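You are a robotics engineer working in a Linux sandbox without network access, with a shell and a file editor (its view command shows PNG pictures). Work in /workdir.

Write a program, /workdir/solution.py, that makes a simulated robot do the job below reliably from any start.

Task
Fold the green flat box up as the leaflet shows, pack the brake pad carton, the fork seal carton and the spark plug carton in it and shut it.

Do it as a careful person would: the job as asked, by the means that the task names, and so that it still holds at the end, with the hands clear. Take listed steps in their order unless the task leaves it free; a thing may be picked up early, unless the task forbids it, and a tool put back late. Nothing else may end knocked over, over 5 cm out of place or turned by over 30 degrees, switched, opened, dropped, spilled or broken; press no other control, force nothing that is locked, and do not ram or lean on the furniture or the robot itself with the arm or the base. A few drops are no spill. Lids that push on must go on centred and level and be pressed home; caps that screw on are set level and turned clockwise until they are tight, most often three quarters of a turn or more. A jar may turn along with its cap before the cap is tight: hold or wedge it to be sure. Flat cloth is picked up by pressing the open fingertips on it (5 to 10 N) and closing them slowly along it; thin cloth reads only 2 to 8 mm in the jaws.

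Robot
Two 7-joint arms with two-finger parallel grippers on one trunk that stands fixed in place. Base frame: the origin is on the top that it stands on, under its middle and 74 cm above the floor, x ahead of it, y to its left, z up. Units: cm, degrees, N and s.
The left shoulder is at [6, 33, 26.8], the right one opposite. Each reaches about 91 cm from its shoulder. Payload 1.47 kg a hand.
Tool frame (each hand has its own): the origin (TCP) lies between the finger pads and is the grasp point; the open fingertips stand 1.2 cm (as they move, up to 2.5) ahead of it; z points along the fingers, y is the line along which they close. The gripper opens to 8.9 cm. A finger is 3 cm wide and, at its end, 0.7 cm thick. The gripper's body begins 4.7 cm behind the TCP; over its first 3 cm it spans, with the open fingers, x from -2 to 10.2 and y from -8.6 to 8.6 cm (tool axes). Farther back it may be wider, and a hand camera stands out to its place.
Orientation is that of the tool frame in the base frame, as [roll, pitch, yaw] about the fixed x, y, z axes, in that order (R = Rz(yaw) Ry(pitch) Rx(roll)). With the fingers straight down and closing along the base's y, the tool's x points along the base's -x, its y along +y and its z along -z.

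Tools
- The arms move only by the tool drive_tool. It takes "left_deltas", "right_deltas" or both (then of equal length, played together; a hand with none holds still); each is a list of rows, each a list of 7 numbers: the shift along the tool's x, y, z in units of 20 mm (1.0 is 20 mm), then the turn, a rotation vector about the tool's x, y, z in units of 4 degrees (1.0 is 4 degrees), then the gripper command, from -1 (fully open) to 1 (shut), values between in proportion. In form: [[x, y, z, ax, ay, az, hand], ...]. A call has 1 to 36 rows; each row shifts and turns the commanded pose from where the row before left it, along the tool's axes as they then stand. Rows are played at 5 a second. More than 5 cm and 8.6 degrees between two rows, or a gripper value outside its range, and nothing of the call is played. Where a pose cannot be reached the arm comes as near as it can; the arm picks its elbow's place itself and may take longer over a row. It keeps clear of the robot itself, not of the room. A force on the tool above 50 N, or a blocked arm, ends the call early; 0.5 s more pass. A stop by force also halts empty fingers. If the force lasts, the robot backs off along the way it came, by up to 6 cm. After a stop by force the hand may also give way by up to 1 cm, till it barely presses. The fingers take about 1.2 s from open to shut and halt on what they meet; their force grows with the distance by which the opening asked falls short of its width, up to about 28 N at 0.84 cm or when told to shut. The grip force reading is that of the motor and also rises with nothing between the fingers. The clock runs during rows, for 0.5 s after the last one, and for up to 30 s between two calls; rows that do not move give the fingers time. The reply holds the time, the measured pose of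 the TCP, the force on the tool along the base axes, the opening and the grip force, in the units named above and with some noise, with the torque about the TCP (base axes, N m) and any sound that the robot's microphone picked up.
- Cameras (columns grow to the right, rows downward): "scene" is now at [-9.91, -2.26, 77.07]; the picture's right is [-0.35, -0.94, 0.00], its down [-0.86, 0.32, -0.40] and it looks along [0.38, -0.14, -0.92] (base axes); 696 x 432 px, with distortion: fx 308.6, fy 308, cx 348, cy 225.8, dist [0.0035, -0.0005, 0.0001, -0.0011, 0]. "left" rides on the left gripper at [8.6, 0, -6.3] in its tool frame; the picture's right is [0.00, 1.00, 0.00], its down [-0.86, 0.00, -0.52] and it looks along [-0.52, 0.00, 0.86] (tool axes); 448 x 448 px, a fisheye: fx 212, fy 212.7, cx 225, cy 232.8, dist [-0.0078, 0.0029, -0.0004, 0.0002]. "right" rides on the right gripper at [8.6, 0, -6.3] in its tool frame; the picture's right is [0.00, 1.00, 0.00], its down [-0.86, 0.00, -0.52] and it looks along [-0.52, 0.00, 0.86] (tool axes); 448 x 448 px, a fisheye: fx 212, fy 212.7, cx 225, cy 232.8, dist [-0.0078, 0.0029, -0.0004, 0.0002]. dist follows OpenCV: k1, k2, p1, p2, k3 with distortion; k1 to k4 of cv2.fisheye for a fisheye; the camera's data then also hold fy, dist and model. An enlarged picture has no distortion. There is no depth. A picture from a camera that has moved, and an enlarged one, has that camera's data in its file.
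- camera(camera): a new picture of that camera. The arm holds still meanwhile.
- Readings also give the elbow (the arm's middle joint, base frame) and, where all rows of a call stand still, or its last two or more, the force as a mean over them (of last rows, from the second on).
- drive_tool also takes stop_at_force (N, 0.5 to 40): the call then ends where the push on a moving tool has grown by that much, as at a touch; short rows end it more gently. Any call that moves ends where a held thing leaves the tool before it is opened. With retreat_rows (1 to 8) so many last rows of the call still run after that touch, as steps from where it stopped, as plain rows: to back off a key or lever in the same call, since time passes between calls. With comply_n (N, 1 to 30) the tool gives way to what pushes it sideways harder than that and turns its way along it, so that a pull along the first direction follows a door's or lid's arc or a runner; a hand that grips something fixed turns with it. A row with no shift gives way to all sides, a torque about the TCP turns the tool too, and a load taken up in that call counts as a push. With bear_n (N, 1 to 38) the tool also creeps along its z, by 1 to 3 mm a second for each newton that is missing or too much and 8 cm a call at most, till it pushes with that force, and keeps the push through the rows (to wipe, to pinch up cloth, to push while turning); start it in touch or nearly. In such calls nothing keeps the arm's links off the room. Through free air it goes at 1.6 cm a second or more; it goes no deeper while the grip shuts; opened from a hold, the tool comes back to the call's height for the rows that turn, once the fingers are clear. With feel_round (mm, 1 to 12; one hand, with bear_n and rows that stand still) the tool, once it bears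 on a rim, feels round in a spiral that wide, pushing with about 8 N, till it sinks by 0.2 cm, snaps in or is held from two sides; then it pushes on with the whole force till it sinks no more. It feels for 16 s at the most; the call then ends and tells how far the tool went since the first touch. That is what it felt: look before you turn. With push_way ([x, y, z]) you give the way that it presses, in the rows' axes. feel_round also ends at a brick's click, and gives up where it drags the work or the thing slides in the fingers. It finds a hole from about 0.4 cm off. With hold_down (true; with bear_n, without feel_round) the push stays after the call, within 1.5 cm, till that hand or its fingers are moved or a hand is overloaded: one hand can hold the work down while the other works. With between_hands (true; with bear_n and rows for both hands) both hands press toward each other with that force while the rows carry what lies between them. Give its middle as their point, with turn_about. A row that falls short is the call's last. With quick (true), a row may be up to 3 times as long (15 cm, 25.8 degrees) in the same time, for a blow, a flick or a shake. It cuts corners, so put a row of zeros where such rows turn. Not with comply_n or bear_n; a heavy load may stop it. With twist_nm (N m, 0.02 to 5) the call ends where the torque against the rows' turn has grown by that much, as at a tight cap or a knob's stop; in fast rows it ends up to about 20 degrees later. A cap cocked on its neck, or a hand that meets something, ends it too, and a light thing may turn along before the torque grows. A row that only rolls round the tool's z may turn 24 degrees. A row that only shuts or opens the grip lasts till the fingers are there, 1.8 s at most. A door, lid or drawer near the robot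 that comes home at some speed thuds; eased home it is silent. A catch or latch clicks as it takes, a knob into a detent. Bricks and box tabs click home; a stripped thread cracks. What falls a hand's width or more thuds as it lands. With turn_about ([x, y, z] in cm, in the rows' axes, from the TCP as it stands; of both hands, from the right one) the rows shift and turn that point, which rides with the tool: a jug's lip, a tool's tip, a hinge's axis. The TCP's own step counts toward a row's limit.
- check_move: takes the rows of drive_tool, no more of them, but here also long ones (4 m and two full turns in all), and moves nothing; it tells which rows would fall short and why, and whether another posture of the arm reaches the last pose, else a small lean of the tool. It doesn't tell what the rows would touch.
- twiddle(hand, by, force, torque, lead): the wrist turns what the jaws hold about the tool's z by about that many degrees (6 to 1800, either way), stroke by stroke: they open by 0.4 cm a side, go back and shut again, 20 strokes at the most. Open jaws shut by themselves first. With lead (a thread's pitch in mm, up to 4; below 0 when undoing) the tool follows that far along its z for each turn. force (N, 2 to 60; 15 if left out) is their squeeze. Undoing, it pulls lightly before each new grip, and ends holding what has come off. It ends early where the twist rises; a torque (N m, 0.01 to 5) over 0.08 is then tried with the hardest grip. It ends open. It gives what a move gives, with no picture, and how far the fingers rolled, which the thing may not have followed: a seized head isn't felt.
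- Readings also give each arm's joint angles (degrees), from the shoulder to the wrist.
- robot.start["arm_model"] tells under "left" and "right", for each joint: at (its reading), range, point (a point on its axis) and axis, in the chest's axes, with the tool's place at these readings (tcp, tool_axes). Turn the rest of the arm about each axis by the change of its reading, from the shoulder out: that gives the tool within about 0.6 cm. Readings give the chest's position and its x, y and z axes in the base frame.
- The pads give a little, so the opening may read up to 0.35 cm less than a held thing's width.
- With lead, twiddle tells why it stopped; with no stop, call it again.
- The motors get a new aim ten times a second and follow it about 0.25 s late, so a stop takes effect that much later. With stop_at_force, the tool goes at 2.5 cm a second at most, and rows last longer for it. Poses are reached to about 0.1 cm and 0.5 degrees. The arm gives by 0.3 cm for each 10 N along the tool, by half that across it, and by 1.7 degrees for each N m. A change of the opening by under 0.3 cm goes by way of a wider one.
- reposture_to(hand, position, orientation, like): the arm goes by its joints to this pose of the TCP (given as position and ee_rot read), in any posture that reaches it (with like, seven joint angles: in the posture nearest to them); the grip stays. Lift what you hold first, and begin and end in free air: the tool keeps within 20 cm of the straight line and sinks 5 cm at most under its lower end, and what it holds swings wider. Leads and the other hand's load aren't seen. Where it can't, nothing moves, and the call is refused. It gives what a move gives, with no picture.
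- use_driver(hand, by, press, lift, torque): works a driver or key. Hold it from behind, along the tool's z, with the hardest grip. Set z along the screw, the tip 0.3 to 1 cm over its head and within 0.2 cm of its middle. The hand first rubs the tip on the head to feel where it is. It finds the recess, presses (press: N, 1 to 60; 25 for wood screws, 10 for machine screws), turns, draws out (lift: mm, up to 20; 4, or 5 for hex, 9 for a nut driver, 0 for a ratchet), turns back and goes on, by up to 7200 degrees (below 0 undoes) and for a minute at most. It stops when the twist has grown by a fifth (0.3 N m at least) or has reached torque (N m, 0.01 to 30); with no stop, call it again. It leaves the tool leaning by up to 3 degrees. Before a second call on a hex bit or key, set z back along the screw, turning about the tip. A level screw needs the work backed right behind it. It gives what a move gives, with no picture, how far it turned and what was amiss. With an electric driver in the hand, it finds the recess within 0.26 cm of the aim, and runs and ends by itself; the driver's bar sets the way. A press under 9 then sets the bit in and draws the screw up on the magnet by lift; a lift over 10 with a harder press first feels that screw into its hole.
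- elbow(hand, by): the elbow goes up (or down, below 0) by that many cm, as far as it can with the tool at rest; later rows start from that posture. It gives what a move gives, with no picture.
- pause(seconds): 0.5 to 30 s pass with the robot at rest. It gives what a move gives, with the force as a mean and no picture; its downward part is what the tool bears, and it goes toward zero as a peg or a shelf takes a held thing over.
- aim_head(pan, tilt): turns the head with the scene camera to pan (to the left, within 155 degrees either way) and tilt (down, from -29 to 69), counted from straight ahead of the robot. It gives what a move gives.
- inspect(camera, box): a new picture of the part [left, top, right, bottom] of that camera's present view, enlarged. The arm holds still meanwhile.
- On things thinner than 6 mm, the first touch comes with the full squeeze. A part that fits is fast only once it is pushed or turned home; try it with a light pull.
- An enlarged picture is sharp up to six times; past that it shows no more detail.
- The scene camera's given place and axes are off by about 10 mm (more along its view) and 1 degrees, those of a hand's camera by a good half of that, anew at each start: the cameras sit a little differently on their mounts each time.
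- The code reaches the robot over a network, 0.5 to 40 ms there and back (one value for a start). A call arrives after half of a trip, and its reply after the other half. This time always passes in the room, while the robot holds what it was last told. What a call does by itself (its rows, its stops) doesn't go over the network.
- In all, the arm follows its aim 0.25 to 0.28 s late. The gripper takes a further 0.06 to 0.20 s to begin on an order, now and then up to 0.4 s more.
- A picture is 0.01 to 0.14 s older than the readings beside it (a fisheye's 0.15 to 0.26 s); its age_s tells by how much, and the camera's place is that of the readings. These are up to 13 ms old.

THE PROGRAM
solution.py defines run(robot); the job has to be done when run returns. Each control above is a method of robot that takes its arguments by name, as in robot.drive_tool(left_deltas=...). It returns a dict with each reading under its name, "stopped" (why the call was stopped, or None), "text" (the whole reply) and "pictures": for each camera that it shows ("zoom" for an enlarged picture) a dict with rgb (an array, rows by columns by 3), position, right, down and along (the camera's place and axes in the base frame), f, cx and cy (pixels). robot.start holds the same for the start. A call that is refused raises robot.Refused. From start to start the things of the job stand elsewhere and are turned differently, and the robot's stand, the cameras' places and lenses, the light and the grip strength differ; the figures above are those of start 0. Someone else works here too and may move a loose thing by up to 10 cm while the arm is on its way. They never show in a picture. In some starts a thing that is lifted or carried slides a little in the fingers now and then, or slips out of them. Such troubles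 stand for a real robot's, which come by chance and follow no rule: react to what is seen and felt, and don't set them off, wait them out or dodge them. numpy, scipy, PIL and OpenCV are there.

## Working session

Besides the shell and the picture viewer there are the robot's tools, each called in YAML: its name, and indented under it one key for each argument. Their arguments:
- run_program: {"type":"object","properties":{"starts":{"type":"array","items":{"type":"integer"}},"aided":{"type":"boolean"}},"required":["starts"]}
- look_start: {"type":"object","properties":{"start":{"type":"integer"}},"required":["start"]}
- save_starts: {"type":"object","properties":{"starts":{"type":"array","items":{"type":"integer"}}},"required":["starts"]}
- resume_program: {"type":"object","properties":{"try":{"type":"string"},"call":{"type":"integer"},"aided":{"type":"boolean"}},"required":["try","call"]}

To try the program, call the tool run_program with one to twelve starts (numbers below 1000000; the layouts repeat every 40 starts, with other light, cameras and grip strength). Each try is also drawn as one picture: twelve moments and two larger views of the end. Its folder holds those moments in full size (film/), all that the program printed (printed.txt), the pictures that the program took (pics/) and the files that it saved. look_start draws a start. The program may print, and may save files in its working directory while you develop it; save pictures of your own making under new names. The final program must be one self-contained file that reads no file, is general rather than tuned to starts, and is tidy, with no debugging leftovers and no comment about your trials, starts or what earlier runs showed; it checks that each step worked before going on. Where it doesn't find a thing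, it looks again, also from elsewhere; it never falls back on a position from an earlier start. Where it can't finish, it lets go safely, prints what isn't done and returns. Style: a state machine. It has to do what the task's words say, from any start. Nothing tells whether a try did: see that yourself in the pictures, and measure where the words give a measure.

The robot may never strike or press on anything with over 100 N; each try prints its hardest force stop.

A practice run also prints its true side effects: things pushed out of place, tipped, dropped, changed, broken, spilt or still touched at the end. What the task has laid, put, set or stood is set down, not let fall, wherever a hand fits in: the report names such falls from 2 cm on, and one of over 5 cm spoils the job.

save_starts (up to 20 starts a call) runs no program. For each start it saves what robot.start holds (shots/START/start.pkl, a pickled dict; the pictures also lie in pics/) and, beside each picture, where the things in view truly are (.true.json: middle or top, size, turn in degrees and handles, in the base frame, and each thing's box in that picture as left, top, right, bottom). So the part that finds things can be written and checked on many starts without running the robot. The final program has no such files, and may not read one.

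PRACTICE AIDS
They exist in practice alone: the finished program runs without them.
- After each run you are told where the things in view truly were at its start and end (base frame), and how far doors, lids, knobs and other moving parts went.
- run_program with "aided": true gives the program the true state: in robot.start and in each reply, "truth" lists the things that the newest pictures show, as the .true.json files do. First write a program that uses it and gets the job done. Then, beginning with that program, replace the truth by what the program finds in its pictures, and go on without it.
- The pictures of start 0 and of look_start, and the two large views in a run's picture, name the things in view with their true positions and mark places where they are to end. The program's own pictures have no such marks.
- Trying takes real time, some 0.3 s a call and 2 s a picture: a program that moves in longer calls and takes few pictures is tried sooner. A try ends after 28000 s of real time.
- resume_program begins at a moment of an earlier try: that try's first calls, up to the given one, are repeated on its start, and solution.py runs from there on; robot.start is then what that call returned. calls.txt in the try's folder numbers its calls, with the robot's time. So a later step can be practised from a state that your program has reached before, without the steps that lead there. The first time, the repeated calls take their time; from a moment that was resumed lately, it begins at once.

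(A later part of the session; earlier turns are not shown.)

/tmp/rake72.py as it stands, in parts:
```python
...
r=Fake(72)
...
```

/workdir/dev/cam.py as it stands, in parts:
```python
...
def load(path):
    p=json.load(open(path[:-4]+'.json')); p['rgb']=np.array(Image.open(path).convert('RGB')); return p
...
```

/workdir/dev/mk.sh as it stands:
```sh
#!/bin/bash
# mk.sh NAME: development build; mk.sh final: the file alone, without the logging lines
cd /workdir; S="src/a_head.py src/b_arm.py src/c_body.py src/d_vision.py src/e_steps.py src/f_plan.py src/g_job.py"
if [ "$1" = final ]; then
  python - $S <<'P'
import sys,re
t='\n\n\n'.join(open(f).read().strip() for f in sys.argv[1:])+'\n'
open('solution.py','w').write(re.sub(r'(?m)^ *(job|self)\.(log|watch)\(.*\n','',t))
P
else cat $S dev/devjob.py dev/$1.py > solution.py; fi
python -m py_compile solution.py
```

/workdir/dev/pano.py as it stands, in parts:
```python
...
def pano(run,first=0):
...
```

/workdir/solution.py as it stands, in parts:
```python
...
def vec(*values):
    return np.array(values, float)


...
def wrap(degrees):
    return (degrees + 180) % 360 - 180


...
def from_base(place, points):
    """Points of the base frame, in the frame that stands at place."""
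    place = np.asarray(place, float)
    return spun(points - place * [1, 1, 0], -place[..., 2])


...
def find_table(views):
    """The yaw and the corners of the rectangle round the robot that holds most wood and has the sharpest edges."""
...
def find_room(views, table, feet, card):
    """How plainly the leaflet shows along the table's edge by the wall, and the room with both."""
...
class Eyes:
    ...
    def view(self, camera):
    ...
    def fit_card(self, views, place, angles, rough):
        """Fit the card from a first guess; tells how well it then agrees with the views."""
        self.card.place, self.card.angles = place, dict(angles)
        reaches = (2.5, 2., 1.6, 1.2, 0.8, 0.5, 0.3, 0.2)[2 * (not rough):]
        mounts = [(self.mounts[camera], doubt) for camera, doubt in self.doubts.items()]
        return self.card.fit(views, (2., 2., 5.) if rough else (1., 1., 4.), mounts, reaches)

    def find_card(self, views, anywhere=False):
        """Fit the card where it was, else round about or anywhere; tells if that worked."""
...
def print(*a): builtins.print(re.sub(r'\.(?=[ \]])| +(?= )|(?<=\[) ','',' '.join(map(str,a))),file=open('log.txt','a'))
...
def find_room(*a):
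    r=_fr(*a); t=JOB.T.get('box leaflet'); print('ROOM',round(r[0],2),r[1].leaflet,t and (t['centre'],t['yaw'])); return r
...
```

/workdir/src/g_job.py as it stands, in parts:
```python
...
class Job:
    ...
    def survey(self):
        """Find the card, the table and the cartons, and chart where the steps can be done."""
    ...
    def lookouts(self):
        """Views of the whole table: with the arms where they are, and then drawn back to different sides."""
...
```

```bash
cd /workdir && cat src/g_job.py
```

```text
# ---------------------------------------------------------------- the job

LEANS = 0, 22, 40   # of a hand that holds a carton; the last one does not fit into the box


@dataclass(eq=False)
class Carton:
    name: str
    colour: str
    size: tuple             # length, width and height
    sure: float             # so well it has to show, to be told from other things of its colour
    berth: tuple            # where it goes on the box's floor, lengthwise along X
    place: np.ndarray = None
    lost: bool = True       # it may be far from that place
    boxed: bool = False     # it lies on the box's floor
    packed: bool = False
    misses: int = 0         # attempts to grasp it since it was last held

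    @property
    def symmetry(self):
        return 90 if self.size[0] == self.size[1] else 180

    def grasp(self, level, lean):
        """The pose that holds the carton across its width, in its own frame."""
        return fingers_at(vec(0, 0, level + 0.45 + 1.5 * sin(lean)), attitude(0, lean, 180), self.size[1])

    def outline(self):
        length, width, _ = self.size
        return to_base(self.place, mirrored([(length / 2, -width / 2), (length / 2, width / 2)], 0))


@dataclass
class Carriage:
    """How a carton is taken to a goal: the grasp, and the arm's postures above and at the start and the end."""
    hand: str
    lean: float
    turned: float           # the grasp's yaw on the carton
    start: np.ndarray
    goal: np.ndarray
    end: np.ndarray
    level: float            # of what it is set down on


class Job:
    """A state machine: each state is a method that gives the next one."""
    patience = 20   # so many things may go wrong

    def __init__(self, robot):
        self.body = Body(robot)
        self.eyes = Eyes(self.body)
        self.card = self.eyes.card
        self.cartons = [Carton('fork seal carton', 'blue', (5., 5., 2.), 0.73, (-4.7, 2.)),
                        Carton('spark plug carton', 'yellow', (8.8, 2.5, 2.3), 0.38, (3.2, 3.8)),
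                        Carton('brake pad carton', 'red', (7.8, 5., 2.2), 0.5, (2.7, -2.1))]
        self.chart = self.agenda = self.stance = None
        self.done, self.failed, self.rounds = [], [], 0
        self.begun = None           # the step that has been tried but not seen to be done
        self.held = None            # the hand that holds the card down, and where
        self.load = None            # the carton in a hand, and its carriage
        self.slack = np.zeros(3)    # by how much the working hand falls short

    @property
    def place(self):
        return self.card.place

    @property
    def step(self):
        return self.agenda[0][0] if self.agenda else None

    def run(self):
        state = self.survey
        while state:
            try:
                state = state()
            except (Trouble, self.body.robot.Refused) as trouble:
                print(f'{state.__name__}: {trouble}')
                self.failed.append(self.step)
                if state == self.finish:
                    return
                state = self.recover if self.chart and len(self.failed) <= self.patience else self.finish

    # ------------------------------------------------------------ states

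    def survey(self):
        """Find the card, the table and the cartons, and chart where the steps can be done."""
        body, found, table, seen, plain = self.body, False, None, [], 0.
        for again, views in enumerate(self.lookouts()):
            found = self.eyes.find_card(views, anywhere=True) or found
            table, seen = table or find_table(views), seen + views
            if again < 2:
                plain, body.room = find_room(seen, table, [arm.foot for arm in body.arms.values()], self.card)
            spotted = found and all([self.find(carton, views, again) for carton in self.cartons if carton.lost])
            if spotted and (plain > 1.3 or again):
                self.chart = Chart(body, self.place)
                return self.plan
        raise Trouble('the box, the leaflet and the three cartons are not all to be seen')

    def plan(self):
        """Choose the next step and its place, and see what has to happen before it."""
        self.rounds += 1
        if len(self.done) == len(STEPS) or self.rounds > 100:
            return self.finish
        self.agenda = self.chart.plan(self.done, self.place)
        step, way = self.agenda[0]
        if self.in_the_way():
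            return self.clear_way
        if (len(way) == 1 or not step.needs_hold(self.card.angles)) and self.choose(step).room > -0.5:
            return self.calibrate if 'left' in self.eyes.doubts else self.fold if step.result else self.pack
        if len(way) == 1 and norm(way[0, :2] - self.place[:2]) < 1 and abs(wrap(way[0, 2] - self.place[2])) < 3:
            self.chart.shun(step, way[0])
            return self.plan
        return self.slide

    def clear_way(self):
        """Set a carton aside that lies where the card is going to be."""
        self.let_go()
        self.park(self.in_the_way()[0])
        return self.plan

    def slide(self):
        """Slide the card to where the next step is done: under shut fingers while flat, later by a side."""
        self.let_go()
        step, corners = self.agenda[0]
        body = self.body
        if not self.done:
            corners = np.c_[corners[:, :2], np.full(len(corners), self.place[2])]
        outline = outline_before(step)
        hand, grip, postures, count = self.best_grip(straightened(body.room, outline, [self.place, *corners]))
        body.enter(hand, postures)
        if self.moved([hand]):
            return self.plan
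        way = straightened(body.room, outline, [self.place, *corners])[:count]
        if not self.done:
            self.drag(hand, grip, way)
            return self.plan
        poses = [placed(place, grip) for place in way]
        body.move(hand, [(poses[0][0] + UP * 4, poses[0][1], 3.5)])
        body.move(hand, [(*poses[0][:2], 3.5)], 0.5, stop_at_force=8)
        body.move(hand, [poses[0]])
        body.move(hand, poses, 2)
        self.card.place = way[-1]
        self.let_go()
        self.moved([hand])
        return self.plan

    def calibrate(self):
        """Look at the card from all round, to learn how the cameras sit on the hands."""
        views = []
        for hand in HANDS:
            spins = sorted((-110, 0, 110), reverse=self.body.joints(hand)[6] > 0)
            for spin, spot in zip(spins, ((-7, 0, 0), (0, 17, 0), (7, 0, 0))):
                if self.hover(hand, to_base(self.place, vec(*spot)), spin):
                    views += self.eyes.views([hand])
        if len(views) < 2 or self.eyes.fit_card(views, self.place, self.card.angles, rough=True) < 0.7:
            raise Trouble('the pictures of the card do not agree')
        for hand in HANDS:
            del self.eyes.doubts[hand]
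        return self.plan

    def fold(self):
        """Do the next step of the leaflet."""
        step = self.step
        if not self.stay_for(step):
            self.let_go()
            self.stance = stance = self.choose(step)
            holder = OTHER[stance.worker]
            self.body.travel({holder: self.body.raised(holder, stance.hold_posture),
                              stance.worker: self.body.raised(stance.worker, stance.posture)})
            if self.moved(HANDS):
                return self.plan
            if step.needs_hold(self.card.angles):
                pose = fingers_at(to_base(self.place, step.hold), stance.hold)
                self.bear_on(holder, pose, step.weight, step.bracing(self.place))
                self.held = holder, step.hold
        if self.moved(HANDS):
            self.let_go()
            return self.plan
        self.begun, self.slack = step, np.zeros(3)
        step.perform(self)
        return self.check

    def check(self):
        """Measure the folds that the step has left, from elsewhere if they are hard to see."""
        step = self.step
        self.card.angles.update(step.result)
        if step.enough:
            for views in self.looks():
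                if self.measure(views):
                    break
            progress = step.progress(self.card.angles)
            if progress < step.enough - 4 * min(self.failed.count(step), 2):
                raise Trouble(f'the {step.name} is folded by only {progress:.0f} degrees')
        self.done.append(step)
        self.begun = None
        return self.plan

    def pack(self):
        """Lay the next carton in the box, or first put it where the other arm can get it."""
        self.let_go()
        for carton in self.cartons:
            if not carton.packed:
                carriage = self.carriage(carton, self.berths(carton, self.place), 0, CARD)
                if carriage and carton.misses < 2:
                    self.transfer(carton, carriage)
                else:
                    self.park(carton)
                return self.plan
        self.done.append(self.step)
        return self.plan

    def recover(self):
        """Let go, and find out how things stand."""
        self.let_go()
        if self.step and self.failed.count(self.step) > 1 and self.step.needs_hold(self.card.angles):
            self.chart.shun(self.step, self.agenda[0][1][-1])
        found, missing = False, [carton for carton in self.cartons if not carton.packed]
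        for again, views in enumerate(self.lookouts()):
            found = self.measure(views, anywhere=True) or found
            missing = [carton for carton in missing if not self.find(carton, views, again)]
            if found and not missing:
                break
        return self.plan

    def finish(self):
        """Tell what is left undone, and take the hands away."""
        for step in STEPS:
            if step not in self.done:
                print('not done:', step.name)
        self.let_go()
        if self.body.room:
            self.body.travel({hand: self.body.aside(hand, self.body.joints(OTHER[hand])[None])[0] for hand in HANDS})
        return None

    # ------------------------------------------------------------ looking

    def lookouts(self):
        """Views of the whole table: with the arms where they are, and then drawn back to different sides."""
        body = self.body
        yield self.eyes.panorama()
        for share in (0.8, 0.15, 0.5):
            try:
                body.travel({hand: body.refuges(hand)[int(share * len(body.refuges(hand)))] for hand in HANDS})
            except Trouble:
                continue
            yield self.eyes.panorama()

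    def looks(self):
        """Views of the card: with the hands where they are, and then from above it."""
        yield self.eyes.views(HANDS)
        yield self.eyes.overview()
        self.let_go()
        for spin, hand in itertools.product((0, 110, -110), HANDS):
            if self.hover(hand, to_base(self.place, vec(0, 5, 0)), spin):
                yield self.eyes.views([hand])

    def moved(self, hands):
        """Look at the card; tells if it is not where it was thought to be."""
        known = self.place
        if not (self.eyes.find_card(self.eyes.views(hands)) or self.eyes.find_card(self.eyes.overview())):
            raise Trouble('the box is not where it was')
        return norm(self.place[:2] - known[:2]) > 2 or abs(wrap(self.place[2] - known[2])) > 5

    def measure(self, views, anywhere=False):
        """Find the card and the folds of the step that is begun; tells if the views show both."""
        clear = self.eyes.find_card(views, anywhere and not self.begun)
        if self.begun:
            gauged = self.card.gauge(views, self.begun.shapes())
            clear = self.eyes.find_card(views, anywhere) and gauged
        self.body.level = max(5.5, np.concatenate(self.card.solids())[:, 2].max() + 0.3)
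        return clear

    def find(self, carton, views, again):
        """Search for a carton where it was, and for a lost one round the box and anywhere; tells if it is not lost."""
        near, far, farthest = vec(min(carton.sure, 0.55), carton.sure, carton.sure + 0.2) * (1, 0.87, 0.7, 0.35)[again]
        areas = [(carton.place, 14, near), (self.place, 55, far), (vec(25, 0), 90, farthest)]
        areas = [area for area in (areas if carton.lost else areas[:1]) if area[0] is not None]
        return any(self.spot(carton, views, *area) for area in areas) or not carton.lost

    def spot(self, carton, views, centre, reach, needed):
        """Search for a carton round a centre, and note its place if it shows surely enough; tells if it did."""
        place, sureness = find_carton(views, carton, centre, reach, CARD * carton.boxed)
        if carton.place is not None and norm((place - carton.place)[:2]) < 1.5:
            needed /= 3
        middle = vec(*place[:2], 1)
        if sureness <= needed or min(self.body.room.inside(middle), self.body.room.distance(middle)) < -3:
            return False
        if carton.place is not None:
            place[2] -= carton.symmetry * round((place[2] - carton.place[2]) / carton.symmetry)
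        carton.place, carton.lost = place, False
        carton.boxed = (np.abs(from_base(self.place, middle)[:2]) < [SIDE_X, WALL_Y]).all()
        return True

    def hover(self, hand, target, spin):
        """Bring a hand's camera over a point, with the last joint at an angle; tells if there was a way."""
        body, arm = self.body, self.body.arms[hand]
        swings, shares = np.array(list(itertools.product((0, 12, -12, 25, -25), (0, 0.1, 0.2, 0.3, 0.4, -0.2)))).T
        spots = arm.foot + spun((target - arm.foot) * (1 - shares[:, None]), swings) + 21 * UP
        (postures,), slack = arm.follow([(spots, attitude(azimuth(spots - arm.foot)))])
        postures[:, 6] = spin
        fit = np.minimum(slack, body.room.clearance(body.balls(hand, postures), body.level)) > 2
        for posture in postures[fit][norm(spots[fit] - target).argsort()][:9:4]:
            try:
                body.enter(hand, posture[None])
                return True
            except Trouble:
                continue
        return False

    # ------------------------------------------------------------ hands on the card

    def choose(self, step):
        return stances(self.body, step, self.place[None], SWIVELS)[0]

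    def stay_for(self, step):
        """Bring the working hand to the next step while the other keeps its hold, if there is room for that."""
        if not self.held or norm(self.held[1] - step.hold) > 5.1:
            return False
        body, holder = self.body, self.held[0]
        worker, best = OTHER[holder], Stance()
        for variant, swivel in itertools.product(step.variants, SWIVELS):
            keys = [placed(self.place, pose) for pose in step.keys(variant)]
            room, postures, balls = reach(body, worker, keys, swivel)
            room = min(room, gap_between(balls, body.balls(holder, body.joints(holder))).min() + 1)
< truncated lines 325-370 >
... what is carried, and lift both hands off the card, the holding one last."""
        body = self.body
        if self.load:
            try:
                self.deliver()
            except Trouble:
                if self.load:
                    self.set_down()
        for hand in sorted(HANDS, key=lambda hand: bool(self.held) and hand == self.held[0]):
            if body.opening(hand) > body.width[hand] + 0.15:
                body.move(hand, [(None, None, min(OPEN, body.opening(hand) + 3))])
            body.rise(hand)
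        self.held = None

    def approach(self, poses, step=2.):
        """Bring the working hand through free air, and note by how much it falls short there."""
        self.work(poses, step)
        self.slack = self.body.lag(self.stance.worker)

    def work(self, poses, step=1., **options):
        """Move the working hand through poses of the box frame."""
        poses = [placed(self.place, pose) for pose in poses]
        poses = [(position + self.slack, *rest) for position, *rest in poses]
        self.body.move(self.stance.worker, poses, step, **options)

    def tip(self):
        """The middle between the working hand's fingertips, in the box frame."""
        hand = self.stance.worker
        position, rotation = self.body.pose(hand)
        return from_base(self.place, position + rotation[:, 2] * finger_length(self.body.opening(hand)))

    def grips(self, hand, place):
        """Poses in the box frame by which the card can be slid: astride a raised side, or on it while it is flat."""
        sides = [np.sign(step.crease[0]) for step in STAGES[0][1] if step in self.done]
        if sides:
            return [fingers_at(vec(side * (SIDE_X + 0.2), y, 2.6), attitude(towards, lean, 180))
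                    for side in sides for y in (3, -3) for towards in (90, -90) for lean in (0, 25)]
        inward = azimuth(self.body.arms[hand].foot - place * [1, 1, 0]) - place[2]
        return [fingers_at(vec(*spot, CARD), attitude(inward, lean, camera)) for lean in (0, 25)
                for camera in (180, 90, -90) for spot in ((0, 6), (0, -3), (0, 16), (6, 4), (-6, 4))]

    def best_grip(self, way):
        """The hand, grip and postures that take the card farthest along a way, and how far that is."""
        best, merit = None, (1, np.inf)
        for hand, arm in self.body.arms.items():
            for grip in self.grips(hand, way[0]):
                above = placed(way[0], (grip[0] + UP * CLEAR, *grip[1:]))
                posture, postures, rooms = arm.guess(*above[:2]), [], []
                for pose in [above] + [placed(place, grip) for place in way[::2]]:
                    (posture,), slack = arm.follow([pose], q=posture)
                    postures.append(posture)
                    rooms.append(min(slack, self.body.room.clearance(arm.balls(posture))))
                    if rooms[-1] < 0.5:
                        break
                count = len(way) if rooms[-1] >= 0.5 else 2 * len(rooms) - 5
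                effort = abs(postures[0][6] - self.body.joints(hand)[6]) / 200
                effort += 0 if self.done else norm(grip[0][:2] - [0, 6]) / 5
                if (count, min(*rooms, AMPLE) - effort) > merit:
                    merit = count, min(*rooms, AMPLE) - effort
                    best = hand, grip, np.array(postures), count + 4 * (count == len(way))
        if best is None:
            raise Trouble('no arm can slide the box on')
        return best

    # ------------------------------------------------------------ cartons

    def swept(self):
        """Points of the table that the card, or a hand beside it, is going to pass over."""
        points, place = [], self.place
        for step, corners in self.agenda:
            outline = outline_before(step)
            way = straightened(self.body.room, outline, [place, *corners])
            points.append(to_base(way[::2, None], np.r_[outline, outline * 0.6, outline * 0.2]).reshape(-1, 3))
            hands = [position - back * rotation[:, 2] for variant in step.variants
                     for position, rotation, _ in step.keys(variant) for back in (-3, 6)]
            points.append(to_base(way[-1], np.array(hands)))
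            place = corners[-1]
        return np.concatenate(points)[:, :2]

    def in_the_way(self):
        swept = self.swept()
        return [carton for carton in self.cartons
                if not carton.packed and distances(carton.outline()[:, :2], swept).min() < 3]

    def grasp_room(self, hand, carton, places, level, lean):
        """The room that an arm has to hold a carton at places, and its postures above and at them."""
        position, rotation, width = placed(places, carton.grasp(level, lean))
        room, postures, _ = reach(self.body, hand, [(position + UP * height, rotation, width) for height in (CLEAR, 0)])
        return np.minimum(room, AMPLE) - lean / 20, postures

    def berths(self, carton, place):
        """The two ways in which a carton can lie at its berth."""
        spot = to_base(place, vec(*carton.berth, 0))
        return np.array([[*spot[:2], place[2] + flip] for flip in (0, 180)])

    def vacancy(self, carton, spots):
        """The room that a carton, with fingers beside it, would have to spare at spots on the table."""
        room = self.body.room
        others = np.array([other.place * [1, 1, 0] for other in self.cartons if other is not carton])
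        return np.min([room.inside(spots) - 5, room.distance(spots + UP) - 8, distances(spots, others).min(1) - 11,
                       distances(spots, self.card.folded(self.card.marks)).min(1) - 9.5], 0)

    def parking(self, carton):
        """Free places for a carton, and their costs: near it and in reach of an arm that can pack it, if possible.

        Places that the card is going to pass over serve only to hand the carton on to the other arm."""
        room, box = self.body.room, next(corners[-1] for step, corners in self.agenda if not step.result)
        spots = np.stack(np.meshgrid(np.arange(12, 76, 3.), np.arange(-72, 73, 3.), [0.]), -1).reshape(-1, 3)
        free, aside = self.vacancy(carton, spots), distances(spots[:, :2], self.swept()).min(1) - 8
        fit = (free > -1) & (distances(spots, np.array(room.feet)).min(1) < 72)
        onward = distances(spots, spots[fit & (aside > 0)]).min(1, initial=99)
        costs = norm(spots[:, :2] - carton.place[:2]) / 60 + np.clip(2 - np.minimum(free, aside), 0, 3) / 2
        costs += (aside <= 0) * (8 + onward / 5)
        chosen = np.flatnonzero(fit & ((aside > 0) | (spots % 6 == 0).all(1)))
        places = np.concatenate([spots[chosen] + [0, 0, yaw] for yaw in range(0, 360, 45)])
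        later = np.full(len(places), NO_ROOM)
        for hand, lean in itertools.product(HANDS, LEANS[:2]):
            inside = self.grasp_room(hand, carton, self.berths(carton, box), CARD, lean)[0].max()
            if inside > 0:
                here = self.grasp_room(hand, carton, places, 0, lean)[0]
                later = np.maximum(later, np.minimum(inside, np.maximum(here, np.roll(here, len(places) // 2))))
        return places, np.tile(costs[chosen], 8) + np.clip(2.5 - later, 0, 3) + 3 * (later < 0)

    def carriage(self, carton, goals, costs, level):
        """The best way to take a carton to one of the goals, or None."""
        others = np.concatenate([other.outline() for other in self.cartons if other is not carton])[:, :2]
        places = carton.place + np.outer(np.arange(0, 360, carton.symmetry), UP)
        fingers = to_base(places[:, None], np.outer([-1, 1], [0, carton.size[1] / 2 + 1.5, 0]))[..., :2]
        spare = 2 * distances(fingers, others).min((1, 2)) - 2
        best, merit = None, -np.inf
        for hand, lean in itertools.product(HANDS, LEANS[:2] if level or carton.boxed else LEANS):
            picks, starts = self.grasp_room(hand, carton, places, CARD * carton.boxed, lean)
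            i = np.minimum(picks, spare).argmax()
            if picks[i] < -1:
                continue
            drops, ends = self.grasp_room(hand, carton, goals, level, lean)
            merits = np.where(drops > -0.5, (np.minimum(picks[i], spare[i]) + drops) / 2 - costs, -np.inf)
            k = merits.argmax()
            if merits[k] > merit:
                merit = merits[k]
                best = Carriage(hand, lean, places[i, 2] - carton.place[2], starts[:, i], goals[k], ends[:, k], level)
        return best

    def park(self, carton):
        """Set a carton aside, or first draw it out if it cannot be grasped where it lies."""
        places, costs = self.parking(carton)
        carriage = len(places) and self.carriage(carton, places, costs, 0.)
        if carriage and carton.misses < 2:
            self.transfer(carton, carriage)
        else:
            self.rake(carton, self.way_out(carton))

    def way_out(self, carton):
        """A short shift that takes a carton to where it is easy to grasp."""
        if carton.boxed:
            return (self.place - carton.place) * [0.5, 0.5, 0]
        shifts = np.concatenate([heading(np.arange(0., 360, 20)) * far for far in (4, 7, 10, 14)])
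        spot = carton.place * [1, 1, 0]
        ease = np.max([self.grasp_room(hand, carton, carton.place + shifts + flip * UP, 0, lean)[0]
                       for hand, lean, flip in itertools.product(HANDS, LEANS[:2], (0, 180))], 0)
        free = np.minimum([self.vacancy(carton, spot + share * shifts) for share in (0.5, 1)], 0).mean(0)
        return shifts[(np.minimum(ease, 2.5) + free - norm(shifts) / 10).argmax()]

    def rake(self, carton, shift):
        """Draw a carton over the table under shut fingers, which can lean any way."""
        body, known, options = self.body, carton.place, []
        towards, lean = np.array(list(itertools.product(np.arange(0., 360, 20), (15, 30, 45)))).T
        top = vec(*known[:2], carton.size[2] + CARD * carton.boxed) - 0.4 * shift / (norm(shift) + 0.1)
        tips, rotations = top - 1.5 * heading(towards) * cos(lean)[:, None], attitude(towards, lean, 180)
        poses = [fingers_at(tips + offset, rotations) for offset in (CLEAR * UP, 0, shift)]
        for hand in HANDS:
            room, postures, balls = reach(body, hand, poses)
            walls = (distances(balls[1], self.card.folded(self.card.marks)) - ARM_RADII[:, None]).min((1, 2))
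            merits = np.minimum(np.minimum(room, 2 * walls + 2), AMPLE) - lean / 20
            options.append((merits.max(), hand, merits.argmax(), postures[:, merits.argmax()]))
        merit, hand, k, postures = max(options, key=lambda option: option[0])
        if merit < -3:
            carton.lost = True
            raise Trouble(f'no arm can get at the {carton.name}')
        body.enter(hand, postures)
        if self.has_moved(carton, hand, 2):
            return
        self.bear_on(hand, fingers_at(tips[k] + (carton.place - known) * [1, 1, 0], rotations[k]), 7)
        body.touch(hand, shift, 15, 0.5)
        carton.place, carton.misses = carton.place + shift, 0
        body.rise(hand)
        self.has_moved(carton, hand, 2)

    def has_moved(self, carton, hand, allowed):
        """Look at a carton from a hand; tells if it is farther than allowed from where it was thought to be."""
        known, carton.lost = carton.place, True
        if not self.spot(carton, self.eyes.views([hand]), known, 13, 0.3):
            raise Trouble(f'the {carton.name} is not where it was')
        return norm(carton.place[:2] - known[:2]) > allowed or abs(carton.place[2] - known[2]) > 20

    def transfer(self, carton, carriage):
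        """Pick a carton up and set it down, unless it has been moved since it was seen."""
        body, hand, width = self.body, carriage.hand, carton.size[1]
        body.enter(hand, np.r_[carriage.start, carriage.end])
        gap = 1.4 if carton.boxed else 2.8
        for height, allowed in ((3.5, 3), (0.6, 1.5)):
            if self.has_moved(carton, hand, allowed):
                return
            carton.misses += height > 3
            grasp = carton.grasp(CARD * carton.boxed, carriage.lean)
            position, rotation, _ = placed(carton.place + carriage.turned * UP, grasp)
            body.move(hand, [(position + UP * 6, rotation, width + gap)] * (height > 3))
            body.move(hand, [(position + UP * height, rotation, None)], 0.5, stop_at_force=8)
        carton.lost = True
        body.move(hand, [(position + body.lag(hand), None, width + 1.4), (None, None, 0.)], carrying=True)
        if abs(body.opening(hand) - width) > 0.7:
            raise Trouble(f'the {carton.name} is not in the fingers')
        self.load, carton.misses = (carton, carriage), 0
        self.deliver()

    def check_hold(self):
        carton, carriage = self.load
        self.body.call('pause', seconds=1)
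        if self.body.opening(carriage.hand) < carton.size[1] - 0.7:
            self.load = None
            carton.place = np.r_[self.body.pose(carriage.hand)[0][:2], carton.place[2]]
            raise Trouble(f'the {carton.name} has slipped out')

    def deliver(self):
        """Take the carton that a hand holds to its goal, and see that it gets there."""
        (carton, carriage), body = self.load, self.body
        hand, goal, grasp = carriage.hand, carriage.goal, carton.grasp(carriage.level, carriage.lean)
        self.check_hold()
        body.rise(hand, carrying=True)
        body.travel({hand: carriage.end[0]})
        self.check_hold()
        if carriage.level:
            self.moved([hand])
            goal = min(self.berths(carton, self.place), key=lambda berth: abs(wrap(berth[2] - goal[2])))
        position, rotation, _ = placed(goal, grasp)
        body.move(hand, [(position + UP * 7, rotation, None)], carrying=True)
        seen, sureness = find_carton(self.eyes.views([hand]), carton, goal, 3, carriage.level + 7, any_yaw=False)
        slid = (sureness > 0.3) * heading(goal[2]) * (heading(goal[2])[:2] @ (seen - goal)[:2])
        body.move(hand, [(position - slid + body.lag(hand) + UP * 5, None, None)], carrying=True)
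        self.set_down()
        carton.place, carton.boxed = goal, bool(carriage.level)
        found = self.spot(carton, self.eyes.views([hand]), goal, 6, 0.3)
        if not found or norm((carton.place - goal) * [1, 1, 0.07]) > 1.8:
            raise Trouble(f'the {carton.name} does not lie where it was set down')
        carton.packed = bool(carriage.level)

    def set_down(self):
        """Lower the carton that a hand holds until it stands, and let go of it."""
        (carton, carriage), body = self.load, self.body
        hand = carriage.hand
        lowest = carton.grasp(carriage.level, carriage.lean)[0][2] - 0.3
        if not body.touch(hand, min(lowest + 1.8 - body.pose(hand)[0][2], 0) * UP, 4, 0.5):
            body.touch(hand, -1.8 * UP, 4)
        body.move(hand, [(None, None, carton.size[1] + 0.8), (None, None, None)])
        self.load = None
        body.rise(hand)


def run(robot):
    Job(robot).run()
```

```bash
cd /workdir && grep -n "def find_room" -B2 -A70 src/d_vision.py; cat /tmp/leaf7.py
```

```text
182-
183-
184:def find_room(views, table, feet, card):
185-    """How plainly the leaflet shows along the table's edge by the wall, and the room with both."""
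186-    def shown(images, points):
187-        return (votes(views, images, to_base(places, points)) > 0).any(0).mean(1)
188-
189-    def round_foot(margins):
190-        return np.concatenate([along([(-x, 2, 0), (-x, -y, 0), (x, -y, 0), (x, 2, 0)], 2)
191-                               for x, y in np.add.outer(margins, (21, 9.6))])
192-    (yaw, low, high), best = table, (-np.inf,)
193-    face = np.array([(x, 13.5 * up - 9.6, 26.5 * up) for x in np.linspace(-19, 19, 20) for up in np.arange(1, 8) / 10])
194-    under, around = round_foot((-0.4, -1.4, -2.4)), round_foot((0.4, 1.4, 2.4))
195-    ends = np.array(list(itertools.product((-23.5, -22.5, -21.5, 21.5, 22.5, 23.5), range(-9, 2, 2), [0])))
196-    greens, woods = [view.colour('green') for view in views], [view.wood() for view in views]
197-    blank = to_base(card.place, card.marks[::16])
198-    for _ in range(2):      # either long edge may be the one by the wall
199-        places = np.array(list(itertools.product(np.arange(low[0] + 15, high[0] - 12), high[1] - np.arange(10, 16),
200-                                                 range(-6, 7, 3))))
201-        places = (spun(places, yaw) + UP * yaw)[:, None]
202-        places = places[(np.abs(from_base(places, blank)) > [19, 6, 9]).any(2).all(1)]
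203-        edges = shown(list(map(np.maximum, woods, greens)), around) - 1.5 * shown(woods, under)
204-        edges -= np.abs(places[:, 0, 2] - yaw) / 300
205-        scores = edges + 5 * np.minimum(shown(greens, face), 0.15)
206-        if scores.max() > best[0]:
207-            doubts = (votes(views, woods, to_base(places, ends)).sum(0) < 0).mean(1) + shown(woods, ends * [0.87, 1, 1])
208-            doubts[norm(places[:, 0, :2] - places[scores.argmax(), 0, :2]) > 15] = np.inf
209-            best = scores.max(), Room(yaw, low, high, places[(edges - 0.8 * doubts).argmax(), 0], feet)
210-        yaw, low, high = yaw + 180, -high, -low
211-    return best
212-
213-
214-def symmetric(half):
215-    """The outline of a panel in the middle of the card, from one half of it."""
216-    return [(-half[0][0], half[0][1])] + half + [(-x, y) for x, y in half[:0:-1]]
217-
218-
219-def flipped(outline):
220-    """The outline of a panel's twin on the other side."""
221-    outline = [(-x, y) for x, y in outline]
222-    return outline[1::-1] + outline[:1:-1]
223-
224-
225-PANELS = {      # the panel that each hangs on, and its flat outline: anticlockwise, beginning with that crease
226-    'floor': (None, symmetric([(SIDE_X, -WALL_Y), (SIDE_X, WALL_Y)])),
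227-    'front wall': ('floor', symmetric([(-9.8, -WALL_Y), (-9.8, -12.96)])),
228-    'wall top': ('front wall', symmetric([(-9.4, -12.96), (-9.4, -13.64)])),
229-    'inner wall': ('wall top', symmetric([(-9.37, -13.64), (-9.05, -18.25)])),
230-    'back wall': ('floor', symmetric([(9.68, WALL_Y), (9.68, LID_Y)])),
231-    'lid': ('back wall', symmetric([(WING_X, LID_Y), (WING_X, FLAP_Y)])),
232-    'lid flap': ('lid', symmetric([(8.7, FLAP_Y), (7.4, 32.23)])),
233-    'right side': ('floor', [(SIDE_X, EAR_Y), (SIDE_X, -EAR_Y), (14.44, -EAR_Y), (14.44, EAR_Y)]),
234-    'right front ear': ('right side', [(14.25, -EAR_Y), (9.95, -EAR_Y), (9.95, -13.76), (13.25, -13.76),
235-                                       (14.25, -11.7)]),
236-    'right back ear': ('right side', [(9.95, EAR_Y), (14.25, EAR_Y), (14.25, 11.35), (13.28, 13.35), (9.95, 13.35)]),
237-    'right lid wing': ('lid', [(WING_X, 27.65), (WING_X, 13.45), (10.3, 14), (11.3, 14.85), (12.36, 16.35),
238-                               (13.18, 18.25), (13.18, 26.05)])}
239-PANELS.update({name.replace('right', 'left'): (parent.replace('right', 'left'), flipped(outline))
240-               for name, (parent, outline) in PANELS.items() if name.startswith('right')})
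241-
242-
243-class Card:
244-    """The box as hinged slabs, green on their faces and creases but not on their cut edges, fitted to pictures."""
245-
246-    def __init__(self):
247-        self.place, self.angles = np.zeros(3), dict.fromkeys(PANELS, 0.)
248-        self.outlines = [np.array([(x, y, CARD / 2) for x, y in outline]) for _, outline in PANELS.values()]
249-        self.moves = np.eye(len(PANELS), dtype=bool)      # the creases that move each panel
250-        for i, (parent, _) in enumerate(PANELS.values()):
251-            if parent:
252-                self.moves[i] |= self.moves[list(PANELS).index(parent)]
253-        self.planes = np.tile([0., 0, 1, CARD], (len(PANELS), 9, 1))    # that bound each slab: normal and offset
254-        self.green = np.ones((len(PANELS), 9), bool)
exec(open('/workdir/dev/pano.py').read())
import os
for run in allruns()[int(sys.argv[1])::2]:
    if not os.path.exists(f'/workdir/runs/{run}/survey.pkl'): continue
    S=pickle.load(open(f'/workdir/runs/{run}/survey.pkl','rb')); j,v,T=pano(run)
    for f in sorted(glob.glob(f'/workdir/runs/*{run[3:]}/shot0[0-3][05].pkl')):
        T=pickle.load(open(f,'rb'))['truth']
        if 'box leaflet' in T: break
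    else: continue
    t=vec(*T['box leaflet']['centre'][:2],T['box leaflet']['yaw']); j.card.place=S['place']
    e=lambda p:np.r_[from_base(t,p*[1,1,0])[:2],wrap(p[2]-t[2])]
    def f(v): q,r=find_room(v,S['room'][:3],[],j.card); return '%.2f %4.1f %4.1f %2.0f | '%(q,*e(r.leaflet))
    out=f'{run[9:]:3s} raw '+f(v)
    j.eyes.fit_card(v,S['place'],j.card.angles,True); out+=f(v)
    if run=='077_start69':
        j2,v2,_=pano(run,6); j2.eyes.fit_card(v2,S['place'],j.card.angles,True); out+='second '+f(v2)+'both '+f(v+v2)+'scenes '+f([v[0],v[5],v2[5]])+f([v2[5]])
    print(out,flush=True)
```

```bash
cd /workdir && sed -n 1,110p src/d_vision.py; grep -n "class Eyes" -A100 src/d_vision.py
```

```text
# ---------------------------------------------------------------- seeing

CARD = 0.3      # its thickness
WALL = 4.8      # the height of the box's walls
SIDE_X, WALL_Y, EAR_Y, LID_Y, WING_X, FLAP_Y = 9.65, 8.16, 7.81, 12.94, 9.2, 28.24     # the creases of the flat card
TABLE = 158, 80     # its likely length and depth, which count where an edge is hard to see
COLOURS = {     # above zero for the colour, from the logarithms of red over green and of green over blue
    'grey': lambda red, yellow: 0.15 - np.hypot(red - 0.04, yellow - 0.02),
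    'green': lambda red, yellow: np.minimum(-0.07 - red, yellow - 0.08),
    'red': lambda red, yellow: np.minimum(red - 0.22, 0.45 * (red - 0.1) - yellow),
    'yellow': lambda red, yellow: np.minimum(yellow - 0.3 - 1.1 * red, np.minimum(red + 0.1, 0.36 - red)),
    'blue': lambda red, yellow: np.minimum(-0.09 - yellow, 0.06 - red)}
MAST_BALLS = np.array([(x, 0, 9.5, 4.3) for x in np.arange(-10, 6, 2.5)] + [(0, 0, 2, 5.3), (0, 0, 6, 5.3)]
                      + [(-0.26 * (z - 8), 0, z, 3.3) for z in range(12, 45, 3)])


class View:
    """A picture, with the parts that the robot hides; the mount is the camera's shift and turn in its own axes."""

    def __init__(self, picture, mount, arm_balls):
        self.picture, self.mount, self.fisheye = picture, mount, picture.get('model') == 'fisheye'
        self.focal, self.centre = vec(picture['f'], picture['fy']), vec(picture['cx'], picture['cy'])
        self.logs = np.log(cv2.GaussianBlur(picture['rgb'].astype(np.float32), (0, 0), 0.6) + 4)
        self.chroma = self.logs[..., 0] - self.logs[..., 1], self.logs[..., 1] - self.logs[..., 2]
        self.open = 1 - np.float32(self.hidden(arm_balls))

    def hidden(self, arm_balls):
        """The pixels that show the robot, its mast or nothing."""
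        def covered(balls, margin):
            middles = (balls[:, :3] - self.eye) @ self.axes
            tangents = np.sqrt(np.maximum(norm(middles) ** 2 - (margin * balls[:, 3]) ** 2, 0))
            return (rays @ middles.T > norm(rays)[..., None] * tangents).any(-1)
        height, width = self.logs.shape[:2]
        pixels = np.stack(np.meshgrid(np.arange(1.5, width, 4), np.arange(1.5, height, 4)), -1)
        flat = (pixels - self.centre) / self.focal
        off = norm(flat)[..., None]
        rays = np.concatenate([flat, off / np.tan(off) if self.fisheye else np.ones_like(off)], -1)
        framed = self.fisheye & ((off[..., 0] > 1.07) | (pixels[..., 1] > 0.79 * height))    # lens rim and gripper body
        near, hidden = (cv2.resize(np.uint8(part), (width, height))
                        for part in (covered(np.r_[arm_balls, MAST_BALLS], 1.5), framed | covered(MAST_BALLS, 1)))
        robot = cv2.morphologyEx(near & (self.colour('grey') > 0), cv2.MORPH_OPEN, np.ones((3, 3)))
        return hidden | cv2.dilate(robot, np.ones((5, 5)))

    @property
    def axes(self):
        given = np.array([self.picture[key] for key in ('right', 'down', 'along')]).T
        return given @ Rotation.from_rotvec(self.mount[3:], degrees=True).as_matrix()

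    @property
    def eye(self):
        return self.picture['position'] + self.axes @ self.mount[:3]

    def pixels(self, points):
        """Where points show in the picture."""
        local = (points - self.eye) @ self.axes
        flat, depth, k = local[..., :2], local[..., 2:], self.picture['dist']
        if self.fisheye:
            off = norm(flat)[..., None] + 1e-9
            angle = np.arctan2(off, depth)
            flat = flat / off * angle * np.polyval([*k[::-1], 1], np.minimum(angle, 1.2) ** 2)
        else:
            flat = flat / np.maximum(depth, 1e-3)
            square, skew = np.minimum(norm(flat)[..., None] ** 2, 3), vec(k[3], k[2])
            stretch = np.polyval([k[4], k[1], k[0], 1], square) + 2 * np.clip(flat, -2, 2) @ skew[:, None]
            flat = flat * stretch + square * skew
        return np.clip(self.centre + self.focal * flat, -9, 9999).astype(np.float32)

    def sample(self, image, points):
        """The values of an image at a grid of points; not a number where they are hidden."""
        pixels = self.pixels(points)
        return np.where(cv2.remap(self.open, pixels, None, cv2.INTER_LINEAR) > 0.99,
                        cv2.remap(image, pixels, None, cv2.INTER_LINEAR), np.nan)

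    def colour(self, name):
        return COLOURS[name](*self.chroma)

    @cached_property
    def against_wood(self):
        """How much redder, yellower and brighter each pixel is than the table, as learnt from what looks like wood."""
        parts = *self.chroma, self.logs[..., 1].copy()
        red, yellow, _ = table = [self.sample(part, table_grid(vec(15, 0), 60, 1.)) for part in parts]
        likely = (yellow > np.maximum(0.12, 0.8 * red)) & (yellow < 0.5) & (red > 0.05)
        return [part - np.percentile(np.r_[seen[likely], usual], rank)
                for part, seen, usual, rank in zip(parts, table, (0.17, 0.28, 4.9), (50, 50, 75))]

    def wood(self):
        """Above zero where the table shows."""
        red, yellow, _ = self.against_wood
        return np.min([0.11 + yellow, 0.25 - yellow, 0.13 + red, yellow + 0.075 - 1.2 * red], 0)

    def evidence(self, name):
        """1 for a colour and -1 for others; print tells little, and the glossy cartons glare more than the table."""
        rgb, shown = self.picture['rgb'], self.colour(name) > 0
        if name == 'yellow':    # where it glares, it is only a little yellower than the wood, but brighter
            red, yellow, bright = self.against_wood
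            pale = (yellow > np.maximum(2 * red + 0.09, -0.08)) & (red < -0.02) & (self.chroma[0] > 0.01)
            shown |= pale & (bright > 0.25) & (rgb[..., 0] < 248)
        unclear = (self.colour('grey') > -0.04) | (rgb.max(2) > 247)
        return np.select([shown, rgb.min(2) > 240, unclear], [1, 0.4, -0.1], -1)

    def shadow(self, points, level=0.):
        """Where the rays through points meet a level."""
        eye = self.eye
        return eye + (points - eye) * (eye[2] - level) / np.maximum(eye[2] - points[..., 2:], 0.3 * eye[2])


def table_grid(centre, reach, pitch, level=0.):
    """A square of points round a centre."""
    steps = np.arange(-int(reach / pitch), int(reach / pitch) + 1) * pitch
    return np.stack(np.broadcast_arrays(centre[0] + steps[:, None], centre[1] + steps, level), -1)
382:class Eyes:
383-    """The cameras, with what is known of how they sit on their mounts, and the card as they last saw it."""
384-
385-    def __init__(self, body):
386-        self.body, self.card = body, Card()
387-        self.mounts = {camera: np.zeros(6) for camera in ('scene', *HANDS)}
388-        self.doubts = {'scene': 1., 'left': 0.5, 'right': 0.5}      # about the mounts, in cm and degrees
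389-
390-    def view(self, camera):
391-        body, balls = self.body, []
392-        picture = body.call('camera', camera=camera)['pictures'][camera]
393-        for hand, arm in body.arms.items():
394-            own = np.c_[arm.balls(body.joints(hand), body.opening(hand)), ARM_RADII]
395-            balls += [np.delete(own, slice(8, len(HAND_BALLS) + 2), 0) if hand == camera else own]
396-            balls += [[(*arm.foot[:2], z, 6) for z in (0, 12)]]
397-        return View(picture, self.mounts[camera], np.concatenate(balls))
398-
399-    def views(self, cameras):
400-        self.body.call('pause', seconds=0.5)
401-        return [self.view(camera) for camera in cameras]
402-
403-    def panorama(self):
404-        """The whole table from the head, and what the hands see of it."""
405-        views = self.views(self.mounts)
406-        for pan in (-90, 90, 0):
407-            self.body.call('aim_head', pan=pan, tilt=60)
408-            views += self.views(['scene'])
409-        return views
410-
411-    def overview(self):
412-        """The card from the head and from both hands."""
413-        self.body.call('aim_head', pan=float(azimuth(self.card.place)), tilt=60)
414-        return self.views(self.mounts)
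415-
416-    def fit_card(self, views, place, angles, rough):
417-        """Fit the card from a first guess; tells how well it then agrees with the views."""
418-        self.card.place, self.card.angles = place, dict(angles)
419-        reaches = (2.5, 2., 1.6, 1.2, 0.8, 0.5, 0.3, 0.2)[2 * (not rough):]
420-        mounts = [(self.mounts[camera], doubt) for camera, doubt in self.doubts.items()]
421-        return self.card.fit(views, (2., 2., 5.) if rough else (1., 1., 4.), mounts, reaches)
422-
423-    def find_card(self, views, anywhere=False):
424-        """Fit the card where it was, else round about or anywhere; tells if that worked."""
425-        card, trials = self.card, []
426-        known, angles, solids = card.place, card.angles, card.solids()
427-        widest = vec(25, 0, known[2]), 90, 85 if any(angles.values()) else 180     # a shut box looks alike both ways
428-        for centre, reach, swing in [(known, 0, 0), (known, 14, 40), widest][:2 + anywhere]:
429-            place = centre
430-            if reach:
431-                yaws = centre[2] + np.arange(-swing, swing + 1, 5.)
432-                place = search(views, 'green', solids, centre, reach, yaws, 1.)[0]
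433-                place = search(views, 'green', solids, place, 4, place[2] + np.arange(-8, 9, 2.), 0.5)[0]
434-            trials.append((self.fit_card(views, place, angles, reach > 0), card.place))
435-            if trials[-1][0] > 0.8:
436-                return True
437-            for camera in self.doubts:
438-                self.mounts[camera][:] = 0
439-        agreement, place = max(trials, key=lambda trial: trial[0])
440-        if agreement > 0.55:
441-            return self.fit_card(views, place, angles, False) > 0
442-        card.place, card.angles = known, angles
443-        return False
```

```bash
cd /workdir && sed -n 322,374p src/g_job.py; cat dev/pano.py; head -c 1500 dev/fake.py; nproc
```

```text
            room, postures, balls = reach(body, worker, keys, swivel)
            room = min(room, gap_between(balls, body.balls(holder, body.joints(holder))).min() + 1)
            if room > best.room:
                best = Stance(room, worker, variant, postures[0])
        route = best.room > 2 and body.route(worker, body.joints(worker), best.posture, body.joints(holder))
        if not route:
            return False
        for posture in route:
            body.swing(worker, posture)
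        self.stance = best
        return self.weigh(holder, step.weight, step.bracing(self.place))

    def steady(self, step):
        """Within a step: renew the hold, and see where the card has got to."""
        if not self.weigh(self.held[0], step.weight, step.bracing(self.place)):
            raise Trouble('the hold on the card is lost')
        self.measure(self.eyes.views(HANDS))

    def bear_on(self, hand, pose, force, brace=(0, 0)):
        """Set shut fingers on the card and press it on the table, pushing aside with no more than the brace."""
        position, rotation, _ = pose
        position = position + UP * (np.abs(rotation[2, :2]) @ [1.5, TIP])
        self.body.move(hand, [(position + UP * CLEAR, rotation, 0.), (position + UP * 6, None, None)])
        self.body.move(hand, [(position + UP * 0.6, None, None)], 0.5, stop_at_force=8)
        self.body.shift(hand, self.body.lag(hand) - 1.1 * UP, 0.2)
        if not self.weigh(hand, force, brace):
            raise Trouble('the card is not where it was seen')

    def drag(self, hand, grip, way):
        """Take the flat card along a way under shut fingers, with a look after each leg, since it lags and turns."""
        body = self.body
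        for *_, goal in np.array_split(way, len(way) // 9 + 1):
            self.bear_on(hand, placed(self.place, grip), 11)
            start = body.pose(hand)[0]
            body.touch(hand, (goal - self.place) * [1.1, 1.1, 0], 30, 0.5)
            self.card.place = self.place + (body.pose(hand)[0] - start) * [0.85, 0.85, 0]
            body.rise(hand)
            self.moved([hand])
            if norm(self.place[:2] - goal[:2]) > 4 or abs(wrap(self.place[2] - goal[2])) > 4:
                break

    def weigh(self, hand, force, brace=(0, 0)):
        """Press down with a force and aside with the brace; tells if the hand is borne."""
        self.body.press(hand, [(-UP, force), (heading(0.), brace[0]), (heading(90.), brace[1])], (2, 0.5, 0.5))
        return self.body.force(hand)[2] > 0.7 * force

    def let_go(self):
        """Put down what is carried, and lift both hands off the card, the holding one last."""
        body = self.body
        if self.load:
            try:
                self.deliver()
            except Trouble:
import sys,pickle,time,glob; sys.path.insert(0,'/workdir/dev')
import numpy as np
from PIL import Image
from mont import mont
np.set_printoptions(precision=1,suppress=True,linewidth=200)
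exec(''.join(open(f).read()+'\n' for f in sorted(glob.glob('/workdir/src/*.py'))))
def pano(run,first=0):
    d='/workdir/runs/'+run
    shots=[pickle.load(open(f'{d}/shot{i:03d}.pkl','rb')) for i in range(first,first+6)]
    class R:
        Refused=KeyError
        def __init__(s): s.start=shots[0]['model']; s.i=0
        def pause(s,**k): return {}
        def aim_head(s,**k): return {}
        def camera(s,camera):
            s.i+=1; return dict(shots[s.i-1]['reading'],pictures=shots[s.i-1]['pictures'])
    j=Job(R()); return j,j.eyes.panorama(),shots[-1]['truth']
def allruns():
    seen={}
    for f in sorted(glob.glob('/workdir/runs/*/shot005.pkl')):
        r=f.split('/')[-2]
        if int(r[:3])>=64 and pickle.load(open(f,'rb'))['truth']: seen[r[4:]]=r
    return list(seen.values())
"""Kinematic dry run of the whole state machine: python dev/fake.py START..."""
import sys,time,os,pickle; sys.path.insert(0,'/workdir/dev')
import truth
exec(''.join(open(f'/workdir/src/{n}.py').read() for n in('a_head','b_arm','c_body','d_vision','e_steps','f_plan','g_job'))+open('/workdir/dev/rooms.py').read())
np.set_printoptions(precision=0,suppress=True,linewidth=200)
def short(n): return ''.join(w[0] for w in n.split()).upper()
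class Fake:
    class Refused(Exception): pass
    def __init__(s,i):
        s.start=truth.start(i); s.arms={h:Arm(s.start,h) for h in HANDS}; s.q={h:np.array(s.start[h+'_joint angles'],float) for h in HANDS}
        s.aim={h:s.arms[h].frames(s.q[h])[:2] for h in HANDS}; s.w={h:8.9 for h in HANDS}; s.t=0; s.worst=[]; s.tag=''; s.grasp=None; s.n=0
    def reply(s):
        r={'heard':'click click','stopped':None,'clock':s.t}; s.n+=1
        for h in HANDS:
            p,R=s.arms[h].frames(s.q[h])[:2]
            r.update({h+'_position':p,h+'_ee_rot':Rotation.from_matrix(R).as_euler('xyz',degrees=True),h+'_force':[0,0,20],h+'_gripper_width':max(s.w[h],s.grasp or 0),h+'_joint angles':s.q[h]})
        return r
    def check(s,h,miss=0):
        b=s.arms[h].balls(s.q[h]); g=gap_between(b,s.arms[OTHER[h]].balls(s.q[OTHER[h]])); c=s.room.clearance(b)
        lim=np.minimum(s.q[h]-s.arms[h].low,s.arms[h].high-s.q[h]).min()
        if g<-1.5 or c<-0.5 or miss>0.3 or lim<0: s.worst.append((s.tag,h,round(float(g),1),round(float(c),1),round(float(miss),1),2
```

```bash
cd /workdir && export OMP_NUM_THREADS=1 OPENBLAS_NUM_THREADS=1 && python - <<'P'
p='src/g_job.py'; t=open(p).read()
old=t[t.index("        body, found, table, seen, plain = self.body"):t.index("            spotted = found and")]
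new='''        body, found, table, from_head, plain = self.body, False, None, [], 0.
        feet = [arm.foot for arm in body.arms.values()]
        for again, views in enumerate(self.lookouts()):
            found = self.eyes.find_card(views, anywhere=True) or found
            table = table or find_table(views)
            from_head += [view for view in views if not view.fisheye]
            if again < 2:
                plain, body.room = find_room(from_head if again else views, table, feet, self.card)
'''
open(p,'w').write(t.replace(old,new))
P
sed -n 84,98p src/g_job.py
cat > /tmp/leaf8.py <<'P'
exec(open('/workdir/dev/pano.py').read())
import os
run='077_start69'
S=pickle.load(open(f'/workdir/runs/{run}/survey.pkl','rb')); j,v,T=pano(run)
for f in sorted(glob.glob(f'/workdir/runs/*{run[3:]}/shot0[0-3][05].pkl')):
    T=pickle.load(open(f,'rb'))['truth']
    if 'box leaflet' in T: break
t=vec(*T['box leaflet']['centre'][:2],T['box leaflet']['yaw']); j.card.place=S['place']
e=lambda p:np.r_[from_base(t,p*[1,1,0])[:2],wrap(p[2]-t[2])]
def f(v): q,r=find_room(v,S['room'][:3],[],j.card); return '%.2f %4.1f %4.1f %2.0f | '%(q,*e(r.leaflet))
j.eyes.fit_card(v,S['place'],j.card.angles,True)
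j2,v2,_=pano(run,6); j2.eyes.fit_card(v2,S['place'],j.card.angles,True)
print(f(v), f([x for x in v+v2 if not x.fisheye]))
P
(timeout 200 python /tmp/leaf8.py > /tmp/o1 2>&1 &) ; (timeout 200 python /tmp/rake72.py > /tmp/o2 2>&1 &); timeout 250 python dev/fake.py 8 2>&1 | tail -8; cat /tmp/o1; tail -5 /tmp/o2; bash dev/mk.sh final; awk 'length>120' solution.py; wc -l solution.py
```

```text
    def survey(self):
        """Find the card, the table and the cartons, and chart where the steps can be done."""
        body, found, table, from_head, plain = self.body, False, None, [], 0.
        feet = [arm.foot for arm in body.arms.values()]
        for again, views in enumerate(self.lookouts()):
            found = self.eyes.find_card(views, anywhere=True) or found
            table = table or find_table(views)
            from_head += [view for view in views if not view.fisheye]
            if again < 2:
                plain, body.room = find_room(from_head if again else views, table, feet, self.card)
            spotted = found and all([self.find(carton, views, again) for carton in self.cartons if carton.lost])
            if spotted and (plain > 1.3 or again):
                self.chart = Chart(body, self.place)
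                return self.plan
        raise Trouble('the box, the leaflet and the three cartons are not all to be seen')
start 8 [ 45. -57. -42.] chart 0s: f:r[15. 12.] s:r[30. 30.] b:l[21. 24.] ->[ 33. -45. -42.]..++++++ RS(3). ->[ 33. -12. -32.] LS(3). LFE(3). LBE(4). RBE(4). ->[ 33. -36. -12.] RFE(4). FW(3). LLW(4). RLW(4). LF(5). ->[ 33. -27.  -2.] f:l s:l b:r L(3). | done 12 robot 700s calls 325 cpu 19s [('pack C', 'right', 2.0, -0.5, 0.0, 10)]
0.95 -4.6 -0.6 -8 |  1.28  0.4 -0.8 -2 | 
2259 solution.py
```

```bash
sleep 20; cat /tmp/o2 | tail -12; cd /workdir; cp solution.py old/solution_078.py; python -m pyflakes solution.py 2>&1 | head
```

```text
rake spark plug carton [19.1 25.9 43. ] [ 5.4 -4.5  0. ]
 -> [24.5 21.4 43. ] [array([24.1, 21.7, 11.5]), array([ 31.1, -31. ,  21. ])]
++++++. s:r b:r L(4). 12 []
python3.13: No module named pyflakes
```

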